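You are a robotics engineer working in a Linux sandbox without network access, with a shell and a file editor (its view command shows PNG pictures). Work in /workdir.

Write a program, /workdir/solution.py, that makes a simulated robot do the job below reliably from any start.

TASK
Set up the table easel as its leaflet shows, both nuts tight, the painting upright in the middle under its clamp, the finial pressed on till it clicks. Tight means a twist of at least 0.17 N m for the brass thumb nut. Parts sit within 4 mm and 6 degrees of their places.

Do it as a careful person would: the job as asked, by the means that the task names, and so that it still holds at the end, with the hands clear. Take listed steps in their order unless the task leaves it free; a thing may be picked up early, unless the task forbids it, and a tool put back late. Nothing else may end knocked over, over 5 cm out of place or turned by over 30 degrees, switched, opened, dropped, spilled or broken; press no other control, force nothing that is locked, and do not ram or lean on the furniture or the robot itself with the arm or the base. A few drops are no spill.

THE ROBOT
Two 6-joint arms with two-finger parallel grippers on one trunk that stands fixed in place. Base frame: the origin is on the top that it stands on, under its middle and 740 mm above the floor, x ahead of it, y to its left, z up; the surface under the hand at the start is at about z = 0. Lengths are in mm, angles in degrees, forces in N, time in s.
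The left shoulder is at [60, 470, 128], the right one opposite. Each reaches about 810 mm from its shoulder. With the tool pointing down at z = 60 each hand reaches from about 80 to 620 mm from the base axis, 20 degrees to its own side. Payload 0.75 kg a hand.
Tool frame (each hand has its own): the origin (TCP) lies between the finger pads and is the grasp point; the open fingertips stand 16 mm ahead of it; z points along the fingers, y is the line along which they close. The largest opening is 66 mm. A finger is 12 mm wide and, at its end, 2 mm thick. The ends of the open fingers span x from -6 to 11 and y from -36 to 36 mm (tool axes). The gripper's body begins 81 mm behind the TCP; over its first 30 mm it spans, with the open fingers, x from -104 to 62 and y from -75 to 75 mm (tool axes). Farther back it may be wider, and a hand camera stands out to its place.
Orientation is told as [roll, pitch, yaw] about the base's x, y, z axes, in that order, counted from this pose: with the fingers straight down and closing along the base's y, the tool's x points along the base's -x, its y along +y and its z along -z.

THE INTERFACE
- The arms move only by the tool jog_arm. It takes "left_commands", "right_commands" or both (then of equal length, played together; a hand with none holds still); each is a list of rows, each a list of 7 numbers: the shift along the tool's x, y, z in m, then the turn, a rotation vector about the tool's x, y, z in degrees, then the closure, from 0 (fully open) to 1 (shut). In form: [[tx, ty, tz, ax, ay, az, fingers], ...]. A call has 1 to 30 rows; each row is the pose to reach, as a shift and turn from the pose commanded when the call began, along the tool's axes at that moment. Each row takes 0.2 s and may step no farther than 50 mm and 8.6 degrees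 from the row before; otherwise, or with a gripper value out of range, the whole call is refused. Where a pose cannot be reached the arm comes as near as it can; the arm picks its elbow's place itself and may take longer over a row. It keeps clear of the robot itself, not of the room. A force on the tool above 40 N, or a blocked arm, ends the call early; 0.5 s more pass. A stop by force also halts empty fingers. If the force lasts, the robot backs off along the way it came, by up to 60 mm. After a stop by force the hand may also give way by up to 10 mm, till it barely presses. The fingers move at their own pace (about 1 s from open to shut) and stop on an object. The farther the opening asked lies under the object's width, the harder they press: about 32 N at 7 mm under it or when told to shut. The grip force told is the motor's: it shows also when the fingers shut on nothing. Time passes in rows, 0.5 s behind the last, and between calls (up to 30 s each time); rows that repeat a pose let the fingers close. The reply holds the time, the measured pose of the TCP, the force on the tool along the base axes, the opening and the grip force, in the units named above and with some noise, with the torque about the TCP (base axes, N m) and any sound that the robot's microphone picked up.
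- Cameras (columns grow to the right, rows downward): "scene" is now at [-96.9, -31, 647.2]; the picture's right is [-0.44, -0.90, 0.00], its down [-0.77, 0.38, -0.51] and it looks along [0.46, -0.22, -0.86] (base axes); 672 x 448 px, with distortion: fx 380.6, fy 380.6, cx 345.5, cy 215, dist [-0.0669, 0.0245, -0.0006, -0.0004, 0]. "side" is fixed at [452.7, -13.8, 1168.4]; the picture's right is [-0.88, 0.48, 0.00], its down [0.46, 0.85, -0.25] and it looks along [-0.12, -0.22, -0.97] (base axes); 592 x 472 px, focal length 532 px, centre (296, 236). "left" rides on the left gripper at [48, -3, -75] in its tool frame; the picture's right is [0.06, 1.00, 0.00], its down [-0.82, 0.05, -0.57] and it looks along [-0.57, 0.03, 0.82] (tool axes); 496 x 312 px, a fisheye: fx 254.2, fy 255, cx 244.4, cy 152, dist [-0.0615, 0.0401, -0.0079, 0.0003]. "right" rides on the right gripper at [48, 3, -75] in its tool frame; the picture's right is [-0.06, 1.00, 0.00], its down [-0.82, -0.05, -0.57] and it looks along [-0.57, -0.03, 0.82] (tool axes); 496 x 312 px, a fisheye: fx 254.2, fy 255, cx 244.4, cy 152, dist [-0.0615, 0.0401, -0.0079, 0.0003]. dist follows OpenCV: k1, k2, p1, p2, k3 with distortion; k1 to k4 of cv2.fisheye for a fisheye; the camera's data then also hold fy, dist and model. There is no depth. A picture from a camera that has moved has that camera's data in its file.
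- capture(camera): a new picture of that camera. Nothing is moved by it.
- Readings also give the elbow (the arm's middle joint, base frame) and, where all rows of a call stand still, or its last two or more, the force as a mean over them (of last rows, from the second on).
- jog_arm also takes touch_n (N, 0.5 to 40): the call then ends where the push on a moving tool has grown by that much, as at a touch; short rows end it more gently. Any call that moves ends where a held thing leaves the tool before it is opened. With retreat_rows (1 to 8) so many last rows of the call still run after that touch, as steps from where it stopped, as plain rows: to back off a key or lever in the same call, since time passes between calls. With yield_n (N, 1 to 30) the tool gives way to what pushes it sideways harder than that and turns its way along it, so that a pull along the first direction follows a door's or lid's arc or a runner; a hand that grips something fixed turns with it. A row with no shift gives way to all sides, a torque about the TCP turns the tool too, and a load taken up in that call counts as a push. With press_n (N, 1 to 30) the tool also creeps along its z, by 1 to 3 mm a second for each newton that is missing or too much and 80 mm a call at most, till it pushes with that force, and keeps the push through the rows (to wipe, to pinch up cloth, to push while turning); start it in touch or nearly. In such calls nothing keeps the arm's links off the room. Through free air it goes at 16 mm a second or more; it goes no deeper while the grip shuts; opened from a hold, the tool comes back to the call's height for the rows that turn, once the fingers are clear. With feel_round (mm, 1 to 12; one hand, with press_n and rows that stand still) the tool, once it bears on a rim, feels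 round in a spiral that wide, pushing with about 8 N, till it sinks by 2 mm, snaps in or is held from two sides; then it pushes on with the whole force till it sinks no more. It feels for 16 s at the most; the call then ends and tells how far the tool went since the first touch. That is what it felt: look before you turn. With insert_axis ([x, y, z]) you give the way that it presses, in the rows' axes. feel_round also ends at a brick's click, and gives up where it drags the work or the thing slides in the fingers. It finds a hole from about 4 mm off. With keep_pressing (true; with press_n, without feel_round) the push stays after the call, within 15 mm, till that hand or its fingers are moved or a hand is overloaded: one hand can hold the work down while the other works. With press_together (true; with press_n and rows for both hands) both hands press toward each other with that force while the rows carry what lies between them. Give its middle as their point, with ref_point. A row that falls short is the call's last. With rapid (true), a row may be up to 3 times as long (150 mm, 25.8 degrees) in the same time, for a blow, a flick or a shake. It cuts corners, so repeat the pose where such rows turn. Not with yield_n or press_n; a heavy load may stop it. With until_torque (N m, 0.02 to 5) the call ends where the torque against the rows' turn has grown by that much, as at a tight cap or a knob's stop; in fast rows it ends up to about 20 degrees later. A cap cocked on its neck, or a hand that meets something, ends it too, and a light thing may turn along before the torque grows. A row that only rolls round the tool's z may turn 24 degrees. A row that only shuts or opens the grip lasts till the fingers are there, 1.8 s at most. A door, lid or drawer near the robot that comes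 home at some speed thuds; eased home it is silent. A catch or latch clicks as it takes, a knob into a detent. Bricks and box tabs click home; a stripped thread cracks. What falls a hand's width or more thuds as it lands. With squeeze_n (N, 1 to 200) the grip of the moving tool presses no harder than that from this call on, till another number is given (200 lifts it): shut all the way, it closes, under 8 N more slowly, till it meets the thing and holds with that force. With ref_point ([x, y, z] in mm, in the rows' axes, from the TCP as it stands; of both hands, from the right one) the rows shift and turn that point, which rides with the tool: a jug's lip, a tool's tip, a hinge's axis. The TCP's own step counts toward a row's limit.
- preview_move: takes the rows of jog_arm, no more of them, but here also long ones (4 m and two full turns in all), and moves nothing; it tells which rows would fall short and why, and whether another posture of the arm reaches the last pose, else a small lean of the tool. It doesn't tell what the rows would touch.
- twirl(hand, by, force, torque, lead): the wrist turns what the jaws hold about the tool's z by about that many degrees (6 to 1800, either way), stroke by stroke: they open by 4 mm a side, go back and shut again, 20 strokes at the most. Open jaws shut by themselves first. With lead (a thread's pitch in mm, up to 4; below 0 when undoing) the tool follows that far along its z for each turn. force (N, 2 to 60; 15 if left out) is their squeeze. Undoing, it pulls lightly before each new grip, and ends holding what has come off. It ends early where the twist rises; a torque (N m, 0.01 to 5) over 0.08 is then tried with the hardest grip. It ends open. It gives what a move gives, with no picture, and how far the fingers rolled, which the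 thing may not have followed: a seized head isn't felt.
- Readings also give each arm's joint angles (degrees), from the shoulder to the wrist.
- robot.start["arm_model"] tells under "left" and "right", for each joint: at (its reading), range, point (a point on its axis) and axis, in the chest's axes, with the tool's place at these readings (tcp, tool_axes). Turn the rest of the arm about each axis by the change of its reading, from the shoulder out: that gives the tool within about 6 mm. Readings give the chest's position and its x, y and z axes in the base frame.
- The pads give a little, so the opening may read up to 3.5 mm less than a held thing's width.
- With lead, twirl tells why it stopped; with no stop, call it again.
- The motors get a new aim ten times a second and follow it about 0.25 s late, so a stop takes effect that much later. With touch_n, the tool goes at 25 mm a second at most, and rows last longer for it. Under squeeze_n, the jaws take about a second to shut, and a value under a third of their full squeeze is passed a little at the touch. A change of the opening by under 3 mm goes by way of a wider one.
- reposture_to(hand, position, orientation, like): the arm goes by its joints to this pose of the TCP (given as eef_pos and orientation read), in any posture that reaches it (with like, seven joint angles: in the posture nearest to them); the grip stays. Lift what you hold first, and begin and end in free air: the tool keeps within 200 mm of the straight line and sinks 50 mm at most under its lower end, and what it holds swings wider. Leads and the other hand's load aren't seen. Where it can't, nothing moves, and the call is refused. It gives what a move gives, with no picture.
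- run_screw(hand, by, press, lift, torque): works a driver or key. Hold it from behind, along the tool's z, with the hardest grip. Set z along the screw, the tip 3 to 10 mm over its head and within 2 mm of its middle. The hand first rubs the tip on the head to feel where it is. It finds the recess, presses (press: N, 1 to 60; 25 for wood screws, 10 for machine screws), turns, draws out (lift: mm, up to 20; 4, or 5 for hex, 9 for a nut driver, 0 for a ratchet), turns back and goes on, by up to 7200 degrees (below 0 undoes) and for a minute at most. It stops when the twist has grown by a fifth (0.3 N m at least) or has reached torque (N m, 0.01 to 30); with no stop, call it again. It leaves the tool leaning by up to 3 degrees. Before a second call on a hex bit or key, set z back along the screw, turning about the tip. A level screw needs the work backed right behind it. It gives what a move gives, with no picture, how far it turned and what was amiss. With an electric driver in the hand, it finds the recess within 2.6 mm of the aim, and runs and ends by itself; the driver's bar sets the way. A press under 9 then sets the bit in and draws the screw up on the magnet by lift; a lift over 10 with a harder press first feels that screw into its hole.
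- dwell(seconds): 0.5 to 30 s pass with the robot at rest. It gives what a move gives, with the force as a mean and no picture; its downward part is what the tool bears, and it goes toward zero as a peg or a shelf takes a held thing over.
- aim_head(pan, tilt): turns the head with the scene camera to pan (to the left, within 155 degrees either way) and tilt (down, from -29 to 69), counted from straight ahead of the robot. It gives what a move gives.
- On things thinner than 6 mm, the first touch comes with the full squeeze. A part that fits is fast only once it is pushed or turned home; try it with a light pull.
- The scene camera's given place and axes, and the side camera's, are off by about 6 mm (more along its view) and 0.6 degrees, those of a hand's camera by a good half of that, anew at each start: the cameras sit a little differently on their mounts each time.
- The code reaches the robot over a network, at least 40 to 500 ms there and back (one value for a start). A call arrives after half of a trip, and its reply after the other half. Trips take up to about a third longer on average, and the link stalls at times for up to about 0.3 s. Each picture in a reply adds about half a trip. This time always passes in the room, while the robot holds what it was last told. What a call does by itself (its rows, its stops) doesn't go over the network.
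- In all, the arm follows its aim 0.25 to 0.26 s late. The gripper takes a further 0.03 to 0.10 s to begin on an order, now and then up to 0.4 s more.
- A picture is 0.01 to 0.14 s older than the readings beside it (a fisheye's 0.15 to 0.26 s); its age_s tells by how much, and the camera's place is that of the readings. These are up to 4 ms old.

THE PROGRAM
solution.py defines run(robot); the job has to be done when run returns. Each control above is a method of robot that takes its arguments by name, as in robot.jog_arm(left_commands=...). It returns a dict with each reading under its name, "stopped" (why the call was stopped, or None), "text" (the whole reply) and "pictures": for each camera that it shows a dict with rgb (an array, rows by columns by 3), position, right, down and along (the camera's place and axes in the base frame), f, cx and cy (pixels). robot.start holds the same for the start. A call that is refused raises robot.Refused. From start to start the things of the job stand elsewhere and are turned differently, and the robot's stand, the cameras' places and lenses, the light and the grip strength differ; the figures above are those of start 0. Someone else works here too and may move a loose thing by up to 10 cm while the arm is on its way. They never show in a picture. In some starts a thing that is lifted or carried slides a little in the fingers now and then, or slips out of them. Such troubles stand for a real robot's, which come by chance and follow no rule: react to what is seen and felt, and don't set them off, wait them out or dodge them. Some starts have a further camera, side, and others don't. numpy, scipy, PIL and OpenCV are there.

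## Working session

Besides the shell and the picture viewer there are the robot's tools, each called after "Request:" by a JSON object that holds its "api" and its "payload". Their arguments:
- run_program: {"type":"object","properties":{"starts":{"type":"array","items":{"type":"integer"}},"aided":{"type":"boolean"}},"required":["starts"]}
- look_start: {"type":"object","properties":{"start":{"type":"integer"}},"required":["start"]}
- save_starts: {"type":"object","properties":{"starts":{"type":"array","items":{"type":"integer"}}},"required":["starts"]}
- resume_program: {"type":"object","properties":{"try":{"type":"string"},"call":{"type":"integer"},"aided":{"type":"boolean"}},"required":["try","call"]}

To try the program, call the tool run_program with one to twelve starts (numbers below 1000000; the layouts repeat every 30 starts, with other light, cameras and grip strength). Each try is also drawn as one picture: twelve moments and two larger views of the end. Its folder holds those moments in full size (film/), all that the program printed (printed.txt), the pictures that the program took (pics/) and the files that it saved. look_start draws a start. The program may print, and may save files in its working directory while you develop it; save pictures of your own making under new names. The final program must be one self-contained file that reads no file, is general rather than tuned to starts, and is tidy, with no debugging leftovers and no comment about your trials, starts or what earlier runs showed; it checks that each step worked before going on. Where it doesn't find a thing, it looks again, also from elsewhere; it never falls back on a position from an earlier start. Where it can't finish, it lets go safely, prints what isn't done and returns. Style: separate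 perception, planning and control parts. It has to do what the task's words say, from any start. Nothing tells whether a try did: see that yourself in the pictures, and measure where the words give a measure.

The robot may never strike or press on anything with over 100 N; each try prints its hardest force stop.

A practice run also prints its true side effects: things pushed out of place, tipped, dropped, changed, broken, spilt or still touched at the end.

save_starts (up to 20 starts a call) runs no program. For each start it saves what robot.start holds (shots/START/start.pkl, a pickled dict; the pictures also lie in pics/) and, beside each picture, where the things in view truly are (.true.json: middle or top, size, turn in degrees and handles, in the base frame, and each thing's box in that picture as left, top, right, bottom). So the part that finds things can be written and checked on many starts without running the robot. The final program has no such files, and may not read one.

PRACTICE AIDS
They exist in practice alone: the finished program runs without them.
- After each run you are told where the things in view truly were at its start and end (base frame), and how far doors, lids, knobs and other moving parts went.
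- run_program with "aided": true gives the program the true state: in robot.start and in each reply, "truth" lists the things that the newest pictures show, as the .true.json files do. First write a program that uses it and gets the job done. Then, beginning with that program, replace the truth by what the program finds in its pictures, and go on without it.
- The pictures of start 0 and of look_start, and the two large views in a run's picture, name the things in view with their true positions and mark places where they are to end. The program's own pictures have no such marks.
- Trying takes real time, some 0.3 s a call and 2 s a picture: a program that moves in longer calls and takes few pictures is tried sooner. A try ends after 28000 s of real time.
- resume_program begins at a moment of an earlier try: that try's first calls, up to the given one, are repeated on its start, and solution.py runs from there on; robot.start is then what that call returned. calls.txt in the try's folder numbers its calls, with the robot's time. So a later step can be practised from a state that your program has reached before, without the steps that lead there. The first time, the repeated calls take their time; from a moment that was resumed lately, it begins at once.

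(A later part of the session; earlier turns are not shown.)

```bash
cd /workdir && ls && wc -l src/*.py dev/*.py && cat src/p00_head.py src/p10_geometry.py
```

```text
dev
pics
runs
shots
solution.py
src
start0
v
     9 src/p00_head.py
   311 src/p10_geometry.py
   109 src/p15_robot.py
   114 src/p20_parts.py
   255 src/p30_vision.py
    64 src/p35_calib.py
   242 src/p40_plan.py
   150 src/p50_arm.py
   242 src/p60_job.py
    50 dev/cam.py
    12 dev/dm.py
    16 dev/errfit0.py
    40 dev/errfit1.py
    20 dev/errfit2.py
    17 dev/errfit3.py
    16 dev/fing0.py
    37 dev/fing1.py
    22 dev/fit_b.py
    30 dev/fit_c.py
    30 dev/fit_d.py
    16 dev/fr.py
    13 dev/fr2.py
    17 dev/fr3.py
    57 dev/kin.py
    48 dev/lib.py
    14 dev/mos.py
    32 dev/mot.py
    17 dev/plot.py
    26 dev/surv.py
    11 dev/t_ped.py
    25 dev/t_plan.py
    11 dev/t_search.py
    19 dev/t_wall.py
    23 dev/t_why.py
    11 dev/tab.py
    11 dev/tab2.py
    13 dev/top.py
    15 dev/truth.py
    92 dev/wrap.py
     8 dev/zoom.py
  2265 total
import collections
import functools
import itertools

import cv2
import numpy as np
from scipy.optimize import least_squares
from scipy.spatial import ConvexHull
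from scipy.spatial.transform import Rotation
# ----------------------------------------------------------------------------
# Geometry: poses, solids and shapes (mm, degrees, 4 x 4 matrices)
# ----------------------------------------------------------------------------
X, Y, Z = np.eye(3)


def turn(vector):
    """Rotation matrix of a rotation vector."""
    return cv2.Rodrigues(np.radians(np.asarray(vector, float)))[0]


def turn_vector(matrix):
    sine = np.array([matrix[2, 1] - matrix[1, 2], matrix[0, 2] - matrix[2, 0], matrix[1, 0] - matrix[0, 1]]) / 2
    cosine = (matrix[0, 0] + matrix[1, 1] + matrix[2, 2] - 1) / 2
    if cosine < -0.99:
        return Rotation.from_matrix(matrix[:3, :3]).as_rotvec(degrees=True)
    return np.degrees(np.arctan2(np.linalg.norm(sine), cosine)) * unit(sine)


def pose(position=(0, 0, 0), rotation=None):
    result = np.eye(4)
    result[:3, 3] = position
    if rotation is not None:
        result[:3, :3] = rotation[:3, :3]
    return result


def shift(x=0.0, y=0.0, z=0.0):
    return pose((x, y, z))


def spin(axis, angle):
    return pose(rotation=turn(axis * angle))


def inverse(frame):
    return pose(-frame[:3, :3].T @ frame[:3, 3], frame[:3, :3].T)


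def apply(frame, points):
    return np.asarray(points, float) @ frame[:3, :3].T + frame[:3, 3]


def from_twist(twist):
    return pose(twist[:3], turn(twist[3:]))


def to_twist(frame):
    return np.r_[frame[:3, 3], turn_vector(frame)]


def difference(frame, other):
    """The shift and turn that take other to frame, along the axes that both are told in."""
    return np.r_[frame[:3, 3] - other[:3, 3], turn_vector(frame[:3, :3] @ other[:3, :3].T)]


def moved(frame, offset):
    """The frame shifted along the axes that it is told in."""
    return pose(frame[:3, 3] + offset, frame)


def blend(start, end, share):
    swing = turn_vector(start[:3, :3].T @ end[:3, :3])
    return pose(start[:3, 3] + share * (end[:3, 3] - start[:3, 3]), start[:3, :3] @ turn(share * swing))


def lying(x, y, yaw, z=0.0):
    return pose((x, y, z), turn(Z * yaw))


def yaw_of(frame):
    return np.degrees(np.arctan2(frame[1, 0], frame[0, 0]))


def angle_between(a, b):
    return np.degrees(np.arctan2(np.linalg.norm(np.cross(a, b)), np.dot(a, b)))


def wrapped(angle, period=360.0):
    return (angle + period / 2) % period - period / 2


def unit(vectors):
    return vectors / np.maximum(np.linalg.norm(vectors, axis=-1, keepdims=True), 1e-12)


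class Convex:
    """A convex solid: its planes, and points along its creases with the two faces that meet there."""

    SPACING = 2.0

    def __init__(self, normals, offsets, creases, frame, rings=()):
        frame = np.eye(4) if frame is None else frame
        rotation = frame[:3, :3]
        self.frame = frame
        self.normals = np.asarray(normals, float) @ rotation.T
        self.offsets = np.asarray(offsets, float) + self.normals @ frame[:3, 3]
        self.points = apply(frame, creases[0])
        self.tangents, self.face_a, self.face_b = (part @ rotation.T for part in creases[1:])
        self.rings = np.array(rings, float)
        self.bounds = np.array([creases[0].min(axis=0), creases[0].max(axis=0)])

    def distance(self, points):
        """Signed distance, exact before the faces and a lower bound elsewhere."""
        return (points @ self.normals.T - self.offsets).max(axis=-1)

    def span(self, origins, directions):
        """Where rays enter and leave the solid."""
        rate = directions @ self.normals.T
        rate[np.abs(rate) < 1e-9] = 1e-9
        reach = (self.offsets - origins @ self.normals.T) / rate
        return np.where(rate < 0, reach, -np.inf).max(axis=1), np.where(rate > 0, reach, np.inf).min(axis=1)

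    def outline(self, eye):
        """Points, tangents and normals where the sight from eye grazes a turned solid."""
        eye = apply(inverse(self.frame), eye)
        bearing, away = np.arctan2(eye[1], eye[0]), max(np.hypot(eye[0], eye[1]), 1e-6)
        radius, height, slope = self.rings.T
        cosine = (radius + slope * (eye[2] - height)) / away
        radius, height, slope, cosine = (part[np.abs(cosine) < 1] for part in (radius, height, slope, cosine))
        angle = np.r_[bearing + np.arccos(cosine), bearing - np.arccos(cosine)]
        radius, height, slope = np.tile([radius, height, slope], 2)
        points = np.c_[radius * np.cos(angle), radius * np.sin(angle), height]
        normals = unit(np.c_[np.cos(angle), np.sin(angle), -slope])
        tangents = unit(np.cross(normals, points - eye))
        rotation = self.frame[:3, :3]
        return apply(self.frame, points), tangents @ rotation.T, normals @ rotation.T


def spread(length, spacing):
    """Evenly spaced shares of a length that keep off its ends."""
    count = int(np.clip(round(length / spacing), 2, 48))
    return (np.arange(count) + 0.7) / (count + 0.4)


def polyhedron(corners, frame=None):
    """The convex solid round some corners."""
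    corners, creases = np.array(corners, float), []
    hull = ConvexHull(corners)
    for facet, neighbours in enumerate(hull.neighbors):
        for other in neighbours[neighbours > facet]:
            face_a, face_b = hull.equations[[facet, other], :3]
            if face_a @ face_b < 0.999:
                start, end = corners[np.intersect1d(hull.simplices[facet], hull.simplices[other])]
                creases += [(start + share * (end - start), unit(end - start), face_a, face_b)
                            for share in spread(np.linalg.norm(end - start), Convex.SPACING)]
    planes = np.unique(hull.equations.round(7), axis=0)
    return Convex(planes[:, :3], -planes[:, 3], np.array(creases).transpose(1, 0, 2), frame)


def block(xs, ys, zs, frame=None):
    return polyhedron(list(itertools.product(xs, ys, zs)), frame)


def bevelled(width, depth, height, bevel):
    """An upright bar with a bevel round its top."""
    return polyhedron([(i * (width / 2 - less), j * (depth / 2 - less), z) for i in (-1, 1) for j in (-1, 1)
                       for less, z in ((0, 0), (0, height - bevel), (bevel, height))])


def bar(width, depth, zs, x=0.0, y=0.0, frame=None):
    return block((x - width / 2, x + width / 2), (y - depth / 2, y + depth / 2), zs, frame)


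def turned(profile, frame=None, sides=16):
    """A convex solid of revolution about z, from its (radius, height) profile, bottom to top."""
    profile = np.array(profile, float)
    around = np.arange(sides) * 2 * np.pi / sides
    normals, offsets, rings, creases = [Z, -Z], [profile[-1, 1], -profile[0, 1]], [], []
    for (r0, z0), (r1, z1) in zip(profile, profile[1:]):
        slope = (r1 - r0) / (z1 - z0)
        side = unit(np.c_[np.cos(around), np.sin(around), np.full(sides, -slope)])
        normals.extend(side)
        offsets.extend([(0.99 * r0 - slope * z0) / np.hypot(1, slope)] * sides)
        for share in spread(np.hypot(r1 - r0, z1 - z0), Convex.SPACING):
            rings.append((r0 + share * (r1 - r0), z0 + share * (z1 - z0), slope))
    for (radius, height), face in ((profile[0], -Z), (profile[-1], Z)):
        count = int(np.clip(2 * np.pi * radius / Convex.SPACING, 16, 48))
        for angle in np.arange(count) * 2 * np.pi / count:
            out = np.array([np.cos(angle), np.sin(angle), 0])
            creases.append((radius * out + height * Z, np.cross(Z, out), out, face))
    return Convex(normals, offsets, np.array(creases).transpose(1, 0, 2), frame, rings)


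def rod(diameter, zs, x=0.0, y=0.0, frame=None):
    place = shift(x, y) if frame is None else frame @ shift(x, y)
    return turned([(diameter / 2, zs[0]), (diameter / 2, zs[1])], place)


class Bulk:
    """The room that something takes up, as boxes: their frames and half sizes."""

    FAR = 60.0

    def __init__(self, frames=np.zeros((0, 4, 4)), halves=np.zeros((0, 3))):
        self.frames, self.halves = frames, halves

    @classmethod
    def of(cls, *limits):
        """Boxes from their (low, high) limits along x, y and z."""
        limits = np.array(limits, float)
        return cls(np.array([pose(middle) for middle in limits.mean(axis=2)]), np.ptp(limits, axis=2) / 2)

    @classmethod
    def joined(cls, bulks):
        bulks = [cls(), *bulks]
        return cls(np.concatenate([bulk.frames for bulk in bulks]), np.concatenate([bulk.halves for bulk in bulks]))

    def at(self, frame):
        return Bulk(frame @ self.frames, self.halves)

    def grown(self, margin):
        return Bulk(self.frames, self.halves + margin)

    def lowest(self):
        return (self.frames[:, 2, 3] - (np.abs(self.frames[:, 2, :3]) * self.halves).sum(axis=1)).min(initial=np.inf)

    def gap(self, other):
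        """A lower bound of the distance to the other boxes, from their separating axes; FAR at the most."""
        between = other.frames[None, :, :3, 3] - self.frames[:, None, :3, 3]
        radii = np.linalg.norm(self.halves, axis=1)[:, None] + np.linalg.norm(other.halves, axis=1)
        mine, theirs = np.nonzero(np.linalg.norm(between, axis=2) < radii + self.FAR)
        a, b = self.frames[mine, :3, :3], other.frames[theirs, :3, :3]
        rows_a, rows_b = np.swapaxes(a, 1, 2), np.swapaxes(b, 1, 2)
        crossed = unit(np.cross(rows_a[:, :, None], rows_b[:, None]).reshape(-1, 9, 3))
        axes = np.concatenate([rows_a, rows_b, crossed], axis=1)
        gaps = (np.abs(axes @ between[mine, theirs, :, None]) - np.abs(axes @ a) @ self.halves[mine, :, None]
                - np.abs(axes @ b) @ other.halves[theirs, :, None])
        gaps[np.linalg.norm(axes, axis=2) < 0.5] = -np.inf
        return gaps.max(axis=(1, 2), initial=-np.inf).min(initial=self.FAR)


class Shape:
    """A rigid part: convex solids with convex holes cut out of them."""

    def __init__(self, solids, holes=()):
        self.solids, self.holes = list(solids), list(holes)
        pieces = self.solids + self.holes
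        points, tangents, face_a, face_b = (np.concatenate([getattr(piece, name) for piece in pieces])
                                            for name in ("points", "tangents", "face_a", "face_b"))
        corners = [unit(i * face_a + j * face_b) for i, j in itertools.product((1, -1), repeat=2)]
        filled = np.array([self.contains(points + 0.4 * corner) for corner in corners])
        is_crease = filled.sum(axis=0) % 2 == 1
        outward = unit(sum(np.where(inside[:, None], -corner, corner) for inside, corner in zip(filled, corners)))
        self.points, self.tangents, self.outward = (part[is_crease] for part in (points, tangents, outward))
        self.faces = np.array([face_a, face_b])[:, is_crease]
        hull = np.concatenate([solid.points for solid in self.solids])
        self.low, self.high = hull.min(axis=0), hull.max(axis=0)
        self.centre = (self.low + self.high) / 2
        self.radius = np.linalg.norm(self.high - self.low) / 2
        self.bulk = Bulk(np.array([solid.frame @ pose(solid.bounds.mean(axis=0)) for solid in self.solids]),
                         np.array([np.ptp(solid.bounds, axis=0) / 2 for solid in self.solids]))

    def distance(self, points):
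        return np.min([solid.distance(points) for solid in self.solids], axis=0)

    def contains(self, points):
        inside = self.distance(points) < 0
        for hole in self.holes:
            inside &= hole.distance(points) > 0
        return inside

    def edges(self, eye):
        """Sharp creases and outlines as they may show from eye: points, tangents, outward directions."""
        is_sharp = (self.faces[0] * self.faces[1]).sum(axis=1) < 0.5
        is_outline = (self.faces * (eye - self.points)).sum(axis=2).prod(axis=0) < 0
        parts = [tuple(part[is_sharp | is_outline] for part in (self.points, self.tangents, self.outward))]
        for solid in self.solids:
            if len(solid.rings):
                points, tangents, normals = solid.outline(eye)
                free = ~self.contains(points + 0.3 * normals)
                parts.append((points[free], tangents[free], normals[free]))
        return tuple(np.concatenate(part) for part in zip(*parts))

    def hides(self, points, eye):
        """Whether the shape lies between the points and the eye."""
        directions = eye - points
        length = np.linalg.norm(directions, axis=1)
        directions = directions / length[:, None]
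        hidden = np.zeros(len(points), bool)
        near = np.linalg.norm(np.cross(self.centre - points, directions), axis=1) < self.radius
        if not near.any():
            return hidden
        points, directions, length = points[near], directions[near], length[near]
        gaps = [hole.span(points, directions) for hole in self.holes]
        for solid in self.solids:
            enter, leave = solid.span(points, directions)
            enter, leave = np.maximum(enter, 0), np.minimum(leave, length)
            through = leave - enter
            for gap_in, gap_out in gaps:
                through = through - np.maximum(np.minimum(leave, gap_out) - np.maximum(enter, gap_in), 0)
            hidden[near] |= through > 0.05
        return hidden


class Wires:
    """Straight edges that are known to show, such as those of the fingers in the hand's own camera."""

    def __init__(self, segments):
        points, tangents = [], []
        for start, end in np.array(segments, float):
            shares = spread(np.linalg.norm(end - start), 1.0)
            points.append(start + shares[:, None] * (end - start))
            tangents.append(np.tile(unit(end - start), (len(shares), 1)))
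        self.points, self.tangents = np.concatenate(points), np.concatenate(tangents)

    def edges(self, eye):
        return self.points, self.tangents, 0 * self.points

    def hides(self, points, eye):
        return np.zeros(len(points), bool)
```

```bash
cd /workdir && cat src/p15_robot.py src/p20_parts.py
```

```text
# ----------------------------------------------------------------------------
# The robot's build: kinematics, bulk and hand cameras
# ----------------------------------------------------------------------------
SIDES = ("right", "left")
SHOULDER = {"right": np.array([60.0, -470.0, 128.0]), "left": np.array([60.0, 470.0, 128.0])}
JOINT_SIGNS = {"right": np.ones(6), "left": np.array([-1.0, 1, 1, -1, 1, -1])}
ELBOW_BEND, UPPER_ARM, FOREARM, HAND = 59.55, 300.0, 300.0, 199.7
JOINT_RANGES = np.array([[-120, 120], [-45, 67], [20, 165], [-140, 140], [12, 123], [-171, 171]], float)
POINTING_DOWN = spin(Y, 180)
FULL_OPENING = 66.0
PINCH = np.array([2.5, 0.0, 10.0])
"""The point between the fingers, a little behind their tips, that is put on a part's grasp point."""


def link_frames(side, joints):
    """Frames of the waist, upper arm, elbow, forearm, wrist and tool."""
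    waist = pose(SHOULDER[side]) @ spin(Z, joints[0])
    upper = waist @ spin(Y, joints[1])
    elbow = upper @ shift(ELBOW_BEND, 0, UPPER_ARM) @ spin(Y, joints[2] - 90)
    fore = elbow @ spin(X, joints[3])
    wrist = fore @ shift(FOREARM) @ spin(Y, joints[4])
    return waist, upper, elbow, fore, wrist, wrist @ spin(X, joints[5]) @ shift(HAND) @ spin(Y, 90)


def tool_at(side, joints):
    return link_frames(side, joints)[-1]


def joint_rates(side, joints):
    """How the tool shifts and turns (base axes) for a degree of each joint."""
    frames = link_frames(side, joints)
    axes = np.array([frame[:3, column] for frame, column in zip(frames, (2, 1, 1, 0, 1, 2))])
    levers = np.array([frames[-1][:3, 3] - frame[:3, 3] for frame in frames])
    return np.r_[np.radians(np.cross(axes, levers)).T, axes.T]


def joints_for(side, tool):
    """The elbow-up joint angles that put the tool there, or None beyond the arm's length."""
    wrist = tool[:3, 3] - HAND * tool[:3, 2] - SHOULDER[side]
    reach, upper = np.linalg.norm(wrist), np.hypot(ELBOW_BEND, UPPER_ARM)
    if not 60 < reach < upper + FOREARM - 0.1:
        return None
    bend = np.arctan2(ELBOW_BEND, UPPER_ARM)
    at_shoulder = np.arccos((upper ** 2 + reach ** 2 - FOREARM ** 2) / (2 * upper * reach))
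    at_elbow = np.arccos((upper ** 2 + FOREARM ** 2 - reach ** 2) / (2 * upper * FOREARM))
    arm = np.degrees([np.arctan2(wrist[1], wrist[0]), np.arccos(wrist[2] / reach) - at_shoulder - bend,
                      np.pi - at_elbow + bend])
    rest = (turn(Z * arm[0]) @ turn(Y * (arm[1] + arm[2] - 90))).T @ tool[:3, :3] @ turn(Y * -90)
    hand = [np.arctan2(rest[1, 0], -rest[2, 0]), np.arccos(np.clip(rest[0, 0], -1, 1)),
            np.arctan2(rest[0, 1], rest[0, 2])]
    return np.r_[arm, np.degrees(hand)]


def sag_and_friction(side, joints):
    """By how much each joint hangs off its aim, and how far it trails a moving aim."""
    waist, _, elbow, _, wrist, tool = link_frames(side, joints)
    levers = apply(inverse(waist), [elbow[:3, 3], wrist[:3, 3], apply(tool, -110 * Z)])[:, 0]
    load = levers @ (0.75, 0.35, 1.0) / 580
    return np.array([0, 1.15 * load, 0.35, 0, 0, 0]), np.array([0.15, 0.95 * abs(load), 0.4, 0.16, 0.22, 0.2])


def octagon(width, zs):
    strip = Bulk.of([(-width / 2, width / 2), (-0.21 * width, 0.21 * width), zs])
    return Bulk.joined(strip.at(spin(Z, yaw)) for yaw in (0, 45, 90, 135))


SHOULDER_BULK = Bulk.of([(-28, 28), (-48, 48), (-58, 26)])
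UPPER_ARM_BULK = Bulk.of([(-18, 18), (-20, 20), (70, 318)], [(10, 95), (-48, 48), (270, 328)])
FOREARM_BULK = Bulk.of([(0, 200), (-45, 45), (-32, 32)], [(200, 325), (-48, 48), (-35, 35)])
WRIST_BULK = Bulk.of([(-25, 75), (-42, 42), (-45, 45)])
PEDESTAL_BULK = Bulk.joined([octagon(194, (-128, -118)), octagon(136, (-128, -56)), Bulk.of([(-190, 0), (-50, 50), (-128, -70)])])
HAND_BULK = Bulk.of([(-32, 32), (-75, 75), (-111, -69)], [(-40, 30), (-32, 32), (-170, -111)],
                    [(-106, -32), (-25, 25), (-142, -88)], [(20, 64), (-13, 13), (-96, -67)])
FINGER_SLICES = np.array([[(-4, 10), (0, 5), (8, 17)], [(-8, 13), (0.5, 10), (-3, 8)], [(-13, 16), (1.5, 16), (-16, -3)],
                          [(-19, 20), (3, 24), (-32, -16)], [(-26, 27), (4, 42), (-69, -32)]], float)
FINGER_BULKS = [Bulk.of(*(FINGER_SLICES * np.array([1, sign, 1])[:, None])) for sign in (1, -1)]


def fingers_bulk(opening):
    return Bulk.joined(bulk.at(shift(y=sign * opening / 2)) for bulk, sign in zip(FINGER_BULKS, (1, -1)))


def arm_bulks(side, joints, load):
    """The bulks of the shoulder, upper arm, forearm and hand; load rides along, and is told in the tool's axes."""
    waist, upper, _, fore, wrist, tool = link_frames(side, joints)
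    return (SHOULDER_BULK.at(waist), UPPER_ARM_BULK.at(upper), FOREARM_BULK.at(fore),
            Bulk.joined([WRIST_BULK.at(wrist), HAND_BULK.at(tool), load.at(tool)]))


def camera_mount(sign):
    axes = np.array([[0.06 * sign, 0.998, 0], [-0.817, 0.049 * sign, -0.575], [-0.574, 0.034 * sign, 0.818]])
    return pose((48, -3 * sign, -75), Rotation.from_matrix(axes.T).as_matrix())


NOMINAL_MOUNT = {"right": camera_mount(-1), "left": camera_mount(1)}
FINGER_LINES = np.array([[[8.52, 33.35, 17.51], [-1.18, 32.96, 16.44]], [[-3.0, 33.53, 16.44], [-24.69, 39.27, -47.38]],
                         [[6.24, 39.42, 18.35], [16.06, 58.2, -28.59]], [[4.78, 40.09, -26.55], [8.69, 40.96, -43.65]],
                         [[10.22, 40.52, -43.8], [18.56, 42.23, -52.8]], [[17.83, 41.6, -55.02], [6.51, 41.44, -55.13]]])
OPEN_FINGERS = Wires(np.r_[FINGER_LINES, FINGER_LINES * (1, -1, 1)])
FINGER_HULLS = ([(9.5, -0.5, 18.5), (-2, -0.5, 18), (9.5, 2, 18.5), (-2, 2, 18), (22, 4, -38), (22, 17, -25),
                 (22, 24, -38), (-25, 5.5, -52), (-25, 24, -52)],
                [(21, 3.5, -37), (27, 4.5, -45), (27, 5, -56), (21, 25, -37), (27, 25, -45), (27, 25, -56), (-25, 5.5, -52),
                 (-25, 25, -52), (22, 6, -82), (-22, 6, -82), (22, 40, -82), (-22, 40, -82)])
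FINGERS = [Shape([polyhedron(np.multiply(points, (1, sign, 1))) for points in FINGER_HULLS]) for sign in (1, -1)]


def finger_blockers(mount, opening):
    """The fingers as things that hide others, in the hand camera's axes."""
    return [(finger, inverse(mount) @ shift(y=sign * opening / 2)) for finger, sign in zip(FINGERS, (1, -1))]
# ----------------------------------------------------------------------------
# The kit: its parts, how they may be gripped, and the leaflet's steps
# A part's axes: origin in the middle of its foot, x to the right, y to the back, z up.
# ----------------------------------------------------------------------------
Grasp = collections.namedtuple("Grasp", "tool width cost")


def grasps(point, width, yaws, tilts, cost=0.0, pinch=PINCH):
    """Ways to pinch a part at a point: at yaw 0 the fingers close along its y; a tilt raises the hand's camera."""
    result = []
    for yaw, tilt in itertools.product(yaws, tilts):
        hand = spin(Z, yaw) @ POINTING_DOWN @ spin(Y, tilt) @ pose(-pinch)
        height = max(point[2], TIP_CLEARANCE - fingers_bulk(width).at(hand).lowest())
        result.append(Grasp(shift(point[0], point[1], height) @ hand, width, cost + max(tilt / 35, -tilt / 18)))
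    return result


class Kind:
    """A sort of part. Its symmetry is the turn about z that leaves it as it was, 0 for a round one."""

    def __init__(self, name, shape, colour, symmetry, ways=()):
        self.name, self.shape, self.colour, self.symmetry = name, shape, colour, symmetry
        self.turns = [spin(Z, yaw) for yaw in np.arange(0, 360, symmetry or 15)]
        self.grasps = [grasp for grasp in ways if HAND_BULK.at(grasp.tool).gap(shape.bulk) > 3]


TIP_CLEARANCE = 2.5
SLIGHT, STEEP = (0, 15, -15, 28, -28), (15, 0, 30, 45, 60)
BEAM = shift(0, 22.5, 50) @ spin(X, -10)
POST_XS = (-50.0, 50.0)
RED_HOLE, BLUE_HOLE, RECESS = (68.0, -60.5), (96.0, -36.5), (-75.0, -52.5)

BASE = Kind("base", Shape(
    [bar(224, 165, (0, 20)), bar(150, 34, (-38, 0), frame=BEAM)],
    [*(bar(17, 17, (-22, 0), x, 0, BEAM) for x in POST_XS), rod(9, (4, 20), *RED_HOLE), rod(9, (4, 20), *BLUE_HOLE),
     rod(42, (8.5, 20), *RECESS)]), "light wood", 360)
POST = Kind("post", Shape([bevelled(16, 16, 129, 1.3), turned([(2.9, 129), (2.9, 154), (2, 155)])]), "light wood", 90,
            grasps((0, 0, 112), 16, [0], STEEP))
COLLAR = Kind("collar", Shape([bar(26, 26, (0, 22))], [bar(17.5, 17.5, (0, 22))]), "dark wood", 90,
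              grasps((0, 0, 13), 26, [0], SLIGHT + (-40,)))
LEDGE = Kind("ledge", Shape(
    [block((-80, 80), (-2.4, 25), (0, 16)), block((-80, 80), (-25, -2.4), (0, 10)), block((-80, 80), (-25, -20), (10, 16))],
    [*(bar(18, 17.2, (0, 16), x, 11) for x in POST_XS), bar(23.6, 13.2, (4.5, 16), 0, 11)]), "light wood", 360,
             grasps((0, 0, 9), 50, [0, 180], SLIGHT))
RAIL = Kind("head rail", Shape([bar(136, 26.6, (0, 14))], [*(rod(7.2, (0, 14), x) for x in POST_XS), bar(23.6, 13.2, (0, 14))]),
            "light wood", 180, grasps((0, 0, 9), 26.6, [0], SLIGHT))
NUT = Kind("nut", Shape([rod(23.5, (0, 14))], [rod(6.4, (0, 14))]), "brass", 0,
           grasps((0, 0, 10), 23.5, [0], SLIGHT + (-40,), pinch=PINCH * Z))
MAST = Kind("mast", Shape([bar(22, 12, (0, 187.5)), rod(7, (187.5, 200))]), "dark wood", 180,
            grasps((0, 0, 165), 22, [90], STEEP) + grasps((0, 0, 165), 12, [0], STEEP))
PAINTING = Kind("painting", Shape([bar(130, 14, (0, 150))]), "painted", 360,
                [grasp for x in (-42, 42) for grasp in grasps((x, 0, 134), 14, [0, 180], STEEP + (75,))])
CLAMP = Kind("clamp", Shape(
    [block((-20, 20), (-1.8, 24.5), (0, 20)), block((-20, 20), (-19.7, -1.8), (5.5, 20)),
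     block((-20, 20), (-24.5, -19.7), (0, 20))], [bar(23.8, 13.7, (0, 20), 0, 11.5)]), "light wood", 360,
             grasps((0, 9, 14), 40, [90, 270], SLIGHT) + grasps((0, 0, 12), 49, [0, 180], SLIGHT, cost=1))
FINIAL = Kind("finial", Shape([turned([(9, 0), (11, 7), (10.3, 13), (7.5, 18), (3, 21)])]), "light wood", 0,
              grasps((0, 0, 9), 22, [0], SLIGHT))
DIPPER = Kind("dipper", Shape([turned([(19.3, 0), (20, 38)])], [rod(33, (4, 38))]), "green", 0,
              grasps((0, 0, 27), 40, [0], SLIGHT + (40, -40)))
BRUSH_SHAPE = Shape([rod(7.3, (0, 88)), turned([(3.65, 88), (3, 107)]), turned([(3, 107), (3.5, 115), (0.8, 128)])])
RED_BRUSH, BLUE_BRUSH = (Kind(colour + " brush", BRUSH_SHAPE, colour, 0, grasps((0, 0, 76), 7.3, [0], STEEP))
                         for colour in ("red", "blue"))
RACK = Kind("rack", Shape([bar(60, 260, (0, 26))]), "white", 180)
STAND = Kind("stand", Shape([bar(90, 50, (0, 25))]), "white", 180)
IN_RACK = [(RED_BRUSH, -105.7), (BLUE_BRUSH, -60.7), (POST, -10.7), (POST, 44.3), (MAST, 99.3)]
RACK_FLOOR, STAND_FLOOR = 6.0, 8.0

Step = collections.namedtuple("Step", "name kind place bearings entry gate slide is_screwed")
"""A part's place in the base's axes and the parts that guide it there, each with a point where it does so.
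Then three heights over that place: where it first comes level with them, where the fit gets close, and from
where it may be left to slide down by itself."""


def on_beam(name, kind, place, bearings, entry, gate=None, slide=0.0):
    bearings = [(other, apply(BEAM, point)) for other, point in bearings]
    return Step(name, kind, BEAM @ shift(*place), bearings, entry, gate or entry, slide, kind is NUT)


def on_base(name, kind, place, entry):
    return Step(name, kind, shift(*place), [("base", np.array(place))], entry, entry, 0.0, False)


def on_table(kind):
    return Step(kind.name, kind, None, [], 0.0, 0.0, 0.0, False)


BASE_STEP = on_table(BASE)._replace(place=np.eye(4))
HANDS = list(zip(("left", "right"), POST_XS))
POST_TOPS = [(hand + " post", (x, 0, 115)) for hand, x in HANDS]
STEPS = [
    *(on_beam(hand + " post", POST, (x, 0, -22), [("base", (x, 0, 0))], 22) for hand, x in HANDS),
    *(on_beam(hand + " collar", COLLAR, (x, 0, 0), [top], 130, 103, 45) for (hand, x), top in zip(HANDS, POST_TOPS)),
    on_beam("ledge", LEDGE, (0, -11, 22), POST_TOPS, 108, 81, 40),
    on_beam("head rail", RAIL, (0, 0, 103), POST_TOPS, 27),
    *(on_beam(hand + " nut", NUT, (x, 0, 117), [top], 13) for (hand, x), top in zip(HANDS, POST_TOPS)),
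    on_beam("mast", MAST, (0, 0, 26.5), [("head rail", (0, 0, 110)), ("ledge", (0, 0, 32))], 104, 91),
    on_beam("painting", PAINTING, (0, -22.2, 32), [("ledge", (0, -22, 32))], 6),
    on_beam("clamp", CLAMP, (0, -11.5, 176.5), [("mast", (0, 0, 215))], 50, 38),
    on_beam("finial", FINIAL, (0, 0, 214), [("mast", (0, 0, 220))], 12.5),
    on_base("dipper", DIPPER, (*RECESS, 8.5), 11.5),
    on_base("red brush", RED_BRUSH, (*RED_HOLE, 4), 16),
    on_base("blue brush", BLUE_BRUSH, (*BLUE_HOLE, 4), 16)]


class Thing:
    """A part in the room, where it was last seen. Once it is on the easel, step tells where it belongs."""

    def __init__(self, kind, frame):
        self.kind, self.frame, self.step = kind, frame, None

    @property
    def bulk(self):
        return self.kind.shape.bulk.at(self.frame)
```

```bash
cd /workdir && cat src/p30_vision.py src/p35_calib.py
```

```text
# ----------------------------------------------------------------------------
# Perception: lenses, and the fit of a shape's edges to a picture
# ----------------------------------------------------------------------------
class View:
    """One picture with its lens. Points are given in the camera's own axes."""

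    ZOOM = 2
    GAMMA = 2.2

    def __init__(self, picture, place=None, doubt=np.zeros((6, 6)), blockers=()):
        """The camera's place may be known better than it is told; doubt is its covariance."""
        self.doubt, self.blockers = doubt, list(blockers)
        self.rgb = np.asarray(picture["rgb"], np.float32)
        self.size = np.array(self.rgb.shape[1::-1])
        self.focal = np.array([picture["f"], picture.get("fy", picture["f"])], float)
        self.centre = np.array([picture["cx"], picture["cy"]], float)
        self.fisheye = picture.get("model") == "fisheye"
        self.dist = np.array(picture.get("dist", np.zeros(5)), float)
        u, _, vt = np.linalg.svd(np.array([picture["right"], picture["down"], picture["along"]], float).T)
        self.pose = pose(picture["position"], u @ vt) if place is None else place
        red, green, blue = np.moveaxis(cv2.GaussianBlur((self.rgb / 255) ** self.GAMMA, (0, 0), 0.6), 2, 0)
        channels = np.dstack([(red + green + blue) / 3, red - blue, green - (red + blue) / 2])
        self.level = self.GAMMA * (cv2.GaussianBlur(channels[..., 0], (0, 0), 1.5) + 0.18 ** self.GAMMA)
        large = cv2.resize(channels, None, fx=self.ZOOM, fy=self.ZOOM, interpolation=cv2.INTER_CUBIC)
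        self.slopes = [cv2.Sobel(large, cv2.CV_32F, i, 1 - i, scale=self.ZOOM / 8) for i in (1, 0)]

    def _fisheye_gain(self, angle):
        return np.polyval(np.r_[self.dist[3::-1], 1], angle ** 2)

    def _distort(self, x, y):
        k1, k2, p1, p2, k3 = self.dist
        r2 = np.minimum(x * x + y * y, 4.0)
        gain = 1 + r2 * (k1 + r2 * (k2 + r2 * k3))
        return x * gain + 2 * p1 * x * y + p2 * (r2 + 2 * x * x), y * gain + p1 * (r2 + 2 * y * y) + 2 * p2 * x * y

    def project(self, points):
        x, y, z = np.moveaxis(points, -1, 0)
        if self.fisheye:
            off_axis = np.maximum(np.hypot(x, y), 1e-9)
            angle = np.minimum(np.arctan2(off_axis, z), 1.4)
            scale = angle * self._fisheye_gain(angle) / off_axis
            x, y = x * scale, y * scale
        else:
            x, y = self._distort(x / np.maximum(z, 1e-3), y / np.maximum(z, 1e-3))
        return np.stack([x, y], axis=-1) * self.focal + self.centre

    def rays(self, pixels):
        seen_x, seen_y = np.moveaxis((np.asarray(pixels, float) - self.centre) / self.focal, -1, 0)
        if self.fisheye:
            seen = angle = np.maximum(np.hypot(seen_x, seen_y), 1e-9)
            for _ in range(8):
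                angle = seen / self._fisheye_gain(angle)
            return np.stack([seen_x * np.sin(angle) / seen, seen_y * np.sin(angle) / seen, np.cos(angle)], axis=-1)
        x, y = seen_x, seen_y
        for _ in range(10):
            bent_x, bent_y = self._distort(x, y)
            x, y = x + seen_x - bent_x, y + seen_y - bent_y
        return unit(np.stack([x, y, np.ones_like(x)], axis=-1))

    def shows(self, pixels, margin=3):
        inside = np.all((pixels > margin) & (pixels < self.size - 1 - margin), axis=-1)
        if self.fisheye:
            inside &= np.linalg.norm((pixels - self.centre) / self.focal, axis=-1) < 0.97
        return inside

    def colours(self, pixels):
        return sample(self.rgb, pixels)

    def edge_strength(self, pixels, normals):
        """How sharply the colour changes across the normals, and only across them, at rows of pixels."""
        along_x, along_y = (sample(slope, (pixels + 0.5) * self.ZOOM - 0.5) for slope in self.slopes)
        nx, ny = normals[..., :1], normals[..., 1:]
        across = np.linalg.norm(along_x * nx + along_y * ny, axis=-1)
        along = np.linalg.norm(along_y * nx - along_x * ny, axis=-1)
        return np.maximum(across - 0.7 * along, 0)

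    def edge_merits(self):
        """For each direction of the normal, a map of how much each pixel looks like an edge (0 to 1)."""
        along_x, along_y = (cv2.resize(slope, tuple(self.size), interpolation=cv2.INTER_AREA) for slope in self.slopes)
        xx, xy, yy = ((a * b).sum(axis=2) for a, b in ((along_x, along_x), (along_x, along_y), (along_y, along_y)))
        maps = []
        for angle in np.arange(DIRECTIONS) * np.pi / DIRECTIONS:
            cos, sin = np.float32(np.cos(angle)), np.float32(np.sin(angle))
            across = np.maximum(xx * cos * cos + 2 * xy * cos * sin + yy * sin * sin, 0)
            contrast = np.maximum(np.sqrt(across) - 0.7 * np.sqrt(np.maximum(xx + yy - across, 0)), 0) / self.level
            maps.append(np.pad(contrast / (contrast + CLEAR_EDGE), MARGIN))
        return np.array(maps)

    def slid_merits(self, pixels, normals, extent):
        """The mean merit of edge pixels, for every slide of them all by up to extent (columns, rows)."""
        direction = np.round(np.arctan2(normals[:, 1], normals[:, 0]) * DIRECTIONS / np.pi).astype(int) % DIRECTIONS
        windows = np.lib.stride_tricks.sliding_window_view(self.edge_merits, tuple(2 * extent[::-1] + 1), axis=(1, 2))
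        corner = np.clip(np.round(pixels).astype(int) + MARGIN - extent, 0, np.array(windows.shape[2:0:-1]) - 1)
        return windows[direction, corner[:, 1], corner[:, 0]].mean(axis=0)


DIRECTIONS, MARGIN = 12, 60
FAINT_EDGE, CLEAR_EDGE = 0.018, 0.07


def sample(image, pixels):
    """The image's values at an array of (column, row) places."""
    flat = np.asarray(pixels, np.float32).reshape(-1, 2)
    width = 4096
    grid = np.resize(flat, (len(flat) // width + 1, width, 2))
    values = cv2.remap(image, grid, None, cv2.INTER_LINEAR, borderMode=cv2.BORDER_REPLICATE)
    return values.reshape((-1,) + image.shape[2:])[:len(flat)].reshape(np.shape(pixels)[:-1] + image.shape[2:])


def visible_edges(view, shape, frame, blockers=()):
    """Edge points and tangents (in the shape's axes) that the view shows with the shape at frame."""
    eye = inverse(frame)[:3, 3]
    points, tangents, outward = shape.edges(eye)
    keep = view.shows(view.project(apply(frame, points)))
    keep &= np.linalg.norm(np.cross(tangents, unit(eye - points)), axis=1) > 0.2
    points, tangents, lifted = points[keep], tangents[keep], (points + 0.15 * outward)[keep]
    hidden = shape.hides(lifted, eye)
    for other, other_frame in blockers:
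        relative = inverse(other_frame) @ frame
        hidden |= other.hides(apply(relative, lifted), apply(relative, eye))
    return points[~hidden], tangents[~hidden]


def edge_pixels(view, frames, points, tangents):
    """Where edge points lie in the picture, and the normals there; for one frame or a stack of them."""
    rotation, position = np.swapaxes(frames[..., :3, :3], -1, -2), frames[..., None, :3, 3]
    pixels = view.project(points @ rotation + position)
    along = unit(view.project((points + 0.2 * tangents) @ rotation + position) - pixels)
    return pixels, np.stack([-along[..., 1], along[..., 0]], axis=-1)


def find_edges(view, pixels, normals, reach):
    """For each pixel, the offset along its normal to the likeliest edge, and that edge's clearness (0 to 1)."""
    steps = np.arange(-reach - 0.5, reach + 0.75, 0.5)
    places = pixels[:, None] + steps[:, None] * normals[:, None]
    strength = view.edge_strength(places, normals[:, None])
    before, at, after = strength[:, :-2], strength[:, 1:-1], strength[:, 2:]
    contrast = at / sample(view.level, places[:, 1:-1])
    merit = ((at >= before) & (at > after)) * np.sqrt(contrast) * np.exp(-0.5 * (steps[1:-1] / (0.7 * reach)) ** 2)
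    rows, best = np.arange(len(pixels)), merit.argmax(axis=1)
    before, at, after = before[rows, best], at[rows, best], after[rows, best]
    offsets = steps[1:-1][best] + 0.25 * (after - before) / np.maximum(2 * at - before - after, 1e-6)
    clearness = np.clip((contrast[rows, best] - FAINT_EDGE) / (CLEAR_EDGE - FAINT_EDGE), 0, 1) * (merit[rows, best] > 0)
    return np.where(clearness > 0, offsets, 0), clearness


def pixel_rates(view, frame, points):
    """How points move in the picture with a twist of their shape: an array of points by 2 by 6."""
    pixels = view.project(apply(frame, points))
    return np.stack([view.project(apply(frame @ from_twist(0.01 * twist), points)) - pixels for twist in np.eye(6)], -1) / 0.01


def spreads(*sigmas):
    return np.diag(np.square(np.array(sigmas, float)))


def carried(covariance, frame):
    """A twist's covariance, told anew for a frame that rides along and lies at frame."""
    back = frame[:3, :3].T
    lever = np.cross(np.eye(3), frame[:3, 3]).T * np.pi / 180
    adjoint = np.block([[back, back @ lever], [np.zeros((3, 3)), back]])
    return adjoint @ covariance @ adjoint.T


ROUGH, FINE = spreads(10, 10, 0.3, 0.2, 0.2, 7), spreads(2, 2, 0.3, 0.2, 0.2, 2)
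PLAY, STUCK = spreads(0.7, 0.7, 0.4, 1.2, 1.2, 1.5), spreads(1, 1, 9, 2, 2, 2)
SLIP = spreads(2.5, 0.5, 3, 1.5, 4, 1.2)
"""Covariances: of a part on the table, seen from afar and from near; of one on the easel, seated or maybe not;
and of one in the fingers, told in the tool's axes at the pinch."""

Fit = collections.namedtuple("Fit", "frame covariance share count")


def fit_shape(view, shape, guess, covariance, blockers=(), start=None, reaches=(5, 3.5, 2.5, 2, 1.5)):
    """Lays the shape's edges on the picture's. The guess and its covariance weigh in as prior knowledge.

    The fit tells the frame, its covariance, and the share and count of edge points that were matched.
    """
    prior = np.linalg.inv(covariance)
    frame = guess if start is None else start
    information, matched = prior, np.zeros(1)
    for reach in reaches:
        points, tangents = visible_edges(view, shape, frame, blockers)
        if len(points) < 8:
            return Fit(guess, covariance, 0.0, 0)
        pixels, normals = edge_pixels(view, frame, points, tangents)
        offsets, clearness = find_edges(view, pixels, normals, reach)
        rates = np.einsum("ni,nij->nj", normals, pixel_rates(view, frame, points))
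        away = to_twist(inverse(guess) @ frame)
        twist = np.zeros(6)
        for softness in np.array([0.7, 0.45, 0.3, 0.3]) * reach:
            weights = clearness / (1 + ((offsets - rates @ twist) / softness) ** 2) ** 2
            information = prior + rates.T @ (rates * weights[:, None])
            twist = np.linalg.solve(information, rates.T @ (weights * offsets) - prior @ away)
        frame = frame @ from_twist(twist)
        matched = (clearness > 0.1) & (np.abs(offsets - rates @ twist) < 0.8)
    return Fit(frame, np.linalg.inv(information), matched.mean(), int(matched.sum()))


def search_shape(view, shape, guess, covariance, blockers=(), tries=3):
    """Like fit_shape, for a guess that may be far off: first slides the edges over the picture, in steps along
    the doubt that changes their pattern the most."""
    points, tangents = visible_edges(view, shape, guess, blockers)
    if len(points) < 8:
        return Fit(guess, covariance, 0.0, 0)
    every = max(1, len(points) // 150)
    points, tangents = points[::every], tangents[::every]
    root = np.linalg.cholesky(covariance)
    rates = pixel_rates(view, guess, points) @ root
    slide_rates = rates.mean(axis=0)
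    _, gains, doubts = np.linalg.svd((rates - slide_rates).reshape(-1, 6) / np.sqrt(len(points)), full_matrices=False)
    scatter = slide_rates @ doubts[1:].T @ doubts[1:] @ slide_rates.T + np.eye(2)
    extent = np.minimum(np.ceil(3 * np.sqrt(np.diag(scatter))), MARGIN).astype(int)
    slides = np.stack(np.meshgrid(*(np.arange(-side, side + 1) for side in extent)), axis=-1).reshape(-1, 2)
    distances = np.einsum("ni,ij,nj->n", slides, np.linalg.inv(scatter), slides)
    twist_for_slide = root @ doubts[1:].T @ doubts[1:] @ slide_rates.T @ np.linalg.inv(scatter)
    count = min(int(2.7 * gains[0] / 1.3), 25)
    starts = []
    for amount in np.arange(-count, count + 1) * 2.7 / (count + 0.5):
        frame = guess @ from_twist(amount * root @ doubts[0])
        pixels, normals = edge_pixels(view, frame, points, tangents)
        scores = view.slid_merits(pixels, normals, extent).ravel() * np.exp(-0.012 * (distances + amount ** 2))
        for _ in range(tries):
            best = scores.argmax()
            starts.append((scores[best], frame, pixels.mean(axis=0) + slides[best], twist_for_slide @ slides[best]))
            scores = scores * (np.abs(slides - slides[best]).max(axis=1) > 3)
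    fits = []
    for _, frame, aim, twist in sorted(starts, key=lambda start: -start[0])[:tries]:
        frame = moved(frame, guess[:3, :3] @ twist[:3]) @ pose(rotation=turn(twist[3:]))
        centre = apply(frame, points.mean(axis=0))
        miss = aim - view.project(apply(frame, points)).mean(axis=0)
        frame = moved(frame, view.rays(view.project(centre) + miss) * np.linalg.norm(centre) - centre)
        fits.append(fit_shape(view, shape, guess, covariance, blockers, frame))
    prior = np.linalg.inv(covariance)
    aways = [to_twist(inverse(guess) @ fit.frame) for fit in fits]
    return max(zip(fits, aways), key=lambda pair: pair[0].share - 0.003 * pair[1] @ prior @ pair[1])[0]


def locate(view, kind, frame, doubt, others=(), tries=3):
    """Searches for a part about a frame in the room, with the other things in the way; the fit is told in the room."""
    to_camera = inverse(view.pose)
    guess = to_camera @ frame
    blockers = view.blockers + [(other.kind.shape, to_camera @ other.frame) for other in others]
    fit = search_shape(view, kind.shape, guess, doubt + carried(view.doubt, guess), blockers, tries)
    return fit._replace(frame=view.pose @ fit.frame)


def doubt_left(view, kind, frame, doubt, blockers, point):
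    """How unsure (mm) the sideways place of a part's point would stay if the view showed the part at frame."""
    points, tangents = visible_edges(view, kind.shape, frame, blockers)
    _, normals = edge_pixels(view, frame, points, tangents)
    rates = np.einsum("ni,nij->nj", normals, pixel_rates(view, frame, points))
    left = carried(np.linalg.inv(np.linalg.inv(doubt) + 0.5 * rates.T @ rates), pose(point))
    return np.sqrt(left[0, 0] + left[1, 1])
# ----------------------------------------------------------------------------
# Perception: what an arm's joint readings and its camera's mount are off by
# ----------------------------------------------------------------------------
MOUNT_DOUBT = spreads(4, 4, 7, 0.3, 0.3, 0.3)
POSE_NOISE = spreads(0.45, 0.45, 0.45, 0.1, 0.1, 0.1)


def whitener(covariance):
    return np.linalg.inv(np.linalg.cholesky(covariance))


class Calibration:
    """Fits the joints' offsets, the camera's mount and the base's place on the table to sightings of the base."""

    def __init__(self, side, base, base_sigmas):
        self.side, self.rough_base = side, base
        self.sigmas = np.array([0.6, 0.6, 0.6, 3, 3, 3, *np.sqrt(np.diag(MOUNT_DOUBT)), *base_sigmas])
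        self.state, self.covariance = np.zeros(15), spreads(*self.sigmas)
        self.sightings, self.fingers = [], None

    def unpacked(self, state):
        return state[:6], NOMINAL_MOUNT[self.side] @ from_twist(state[6:12]), self.rough_base @ lying(*state[12:])

    def base_in_camera(self, state, reading):
        offsets, mount, base = self.unpacked(state)
        return inverse(tool_at(self.side, reading + offsets) @ mount) @ base

    def expected(self, reading):
        """Where the camera should see the base at these joint readings, and the covariance of that."""
        frame = self.base_in_camera(self.state, reading)
        rates = np.array([to_twist(inverse(frame) @ self.base_in_camera(self.state + 0.01 * step, reading)) / 0.01
                          for step in np.eye(15)]).T
        return frame, rates @ self.covariance @ rates.T + carried(POSE_NOISE, frame)

    def residuals(self, state):
        parts = [state / self.sigmas]
        for reading, frame, weight in self.sightings:
            parts.append(weight @ to_twist(inverse(frame) @ self.base_in_camera(state, reading)))
        if self.fingers:
            miss = to_twist(inverse(self.unpacked(state)[1] @ self.fingers.frame))
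            parts.append(whitener(self.fingers.covariance) @ miss)
        return np.concatenate(parts)

    def add(self, view, reading, others):
        """Takes up a picture made with open fingers; tells whether the base showed in it."""
        tool = inverse(NOMINAL_MOUNT[self.side])
        fingers = search_shape(view, OPEN_FINGERS, tool, carried(MOUNT_DOUBT, tool), tries=6)
        if fingers.share > (self.fingers.share if self.fingers else 0.6):
            self.fingers = fingers
            self.solve()
        guess, doubt = self.expected(reading)
        _, mount, base = self.unpacked(self.state)
        blockers = finger_blockers(mount, FULL_OPENING)
        blockers += [(other.kind.shape, guess @ inverse(base) @ other.frame) for other in others]
        fit = search_shape(view, BASE.shape, guess, 2 * doubt + spreads(1, 1, 1, 0.3, 0.3, 0.3), blockers, tries=8)
        if fit.share < 0.62 or fit.count < 120:
            return False
        self.sightings.append((reading, fit.frame, whitener(fit.covariance + carried(POSE_NOISE, fit.frame))))
        self.solve()
        return True

    def solve(self):
        result = least_squares(self.residuals, self.state, loss="soft_l1", f_scale=2.5, xtol=1e-4)
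        self.state, self.covariance = result.x, np.linalg.inv(result.jac.T @ result.jac)
```

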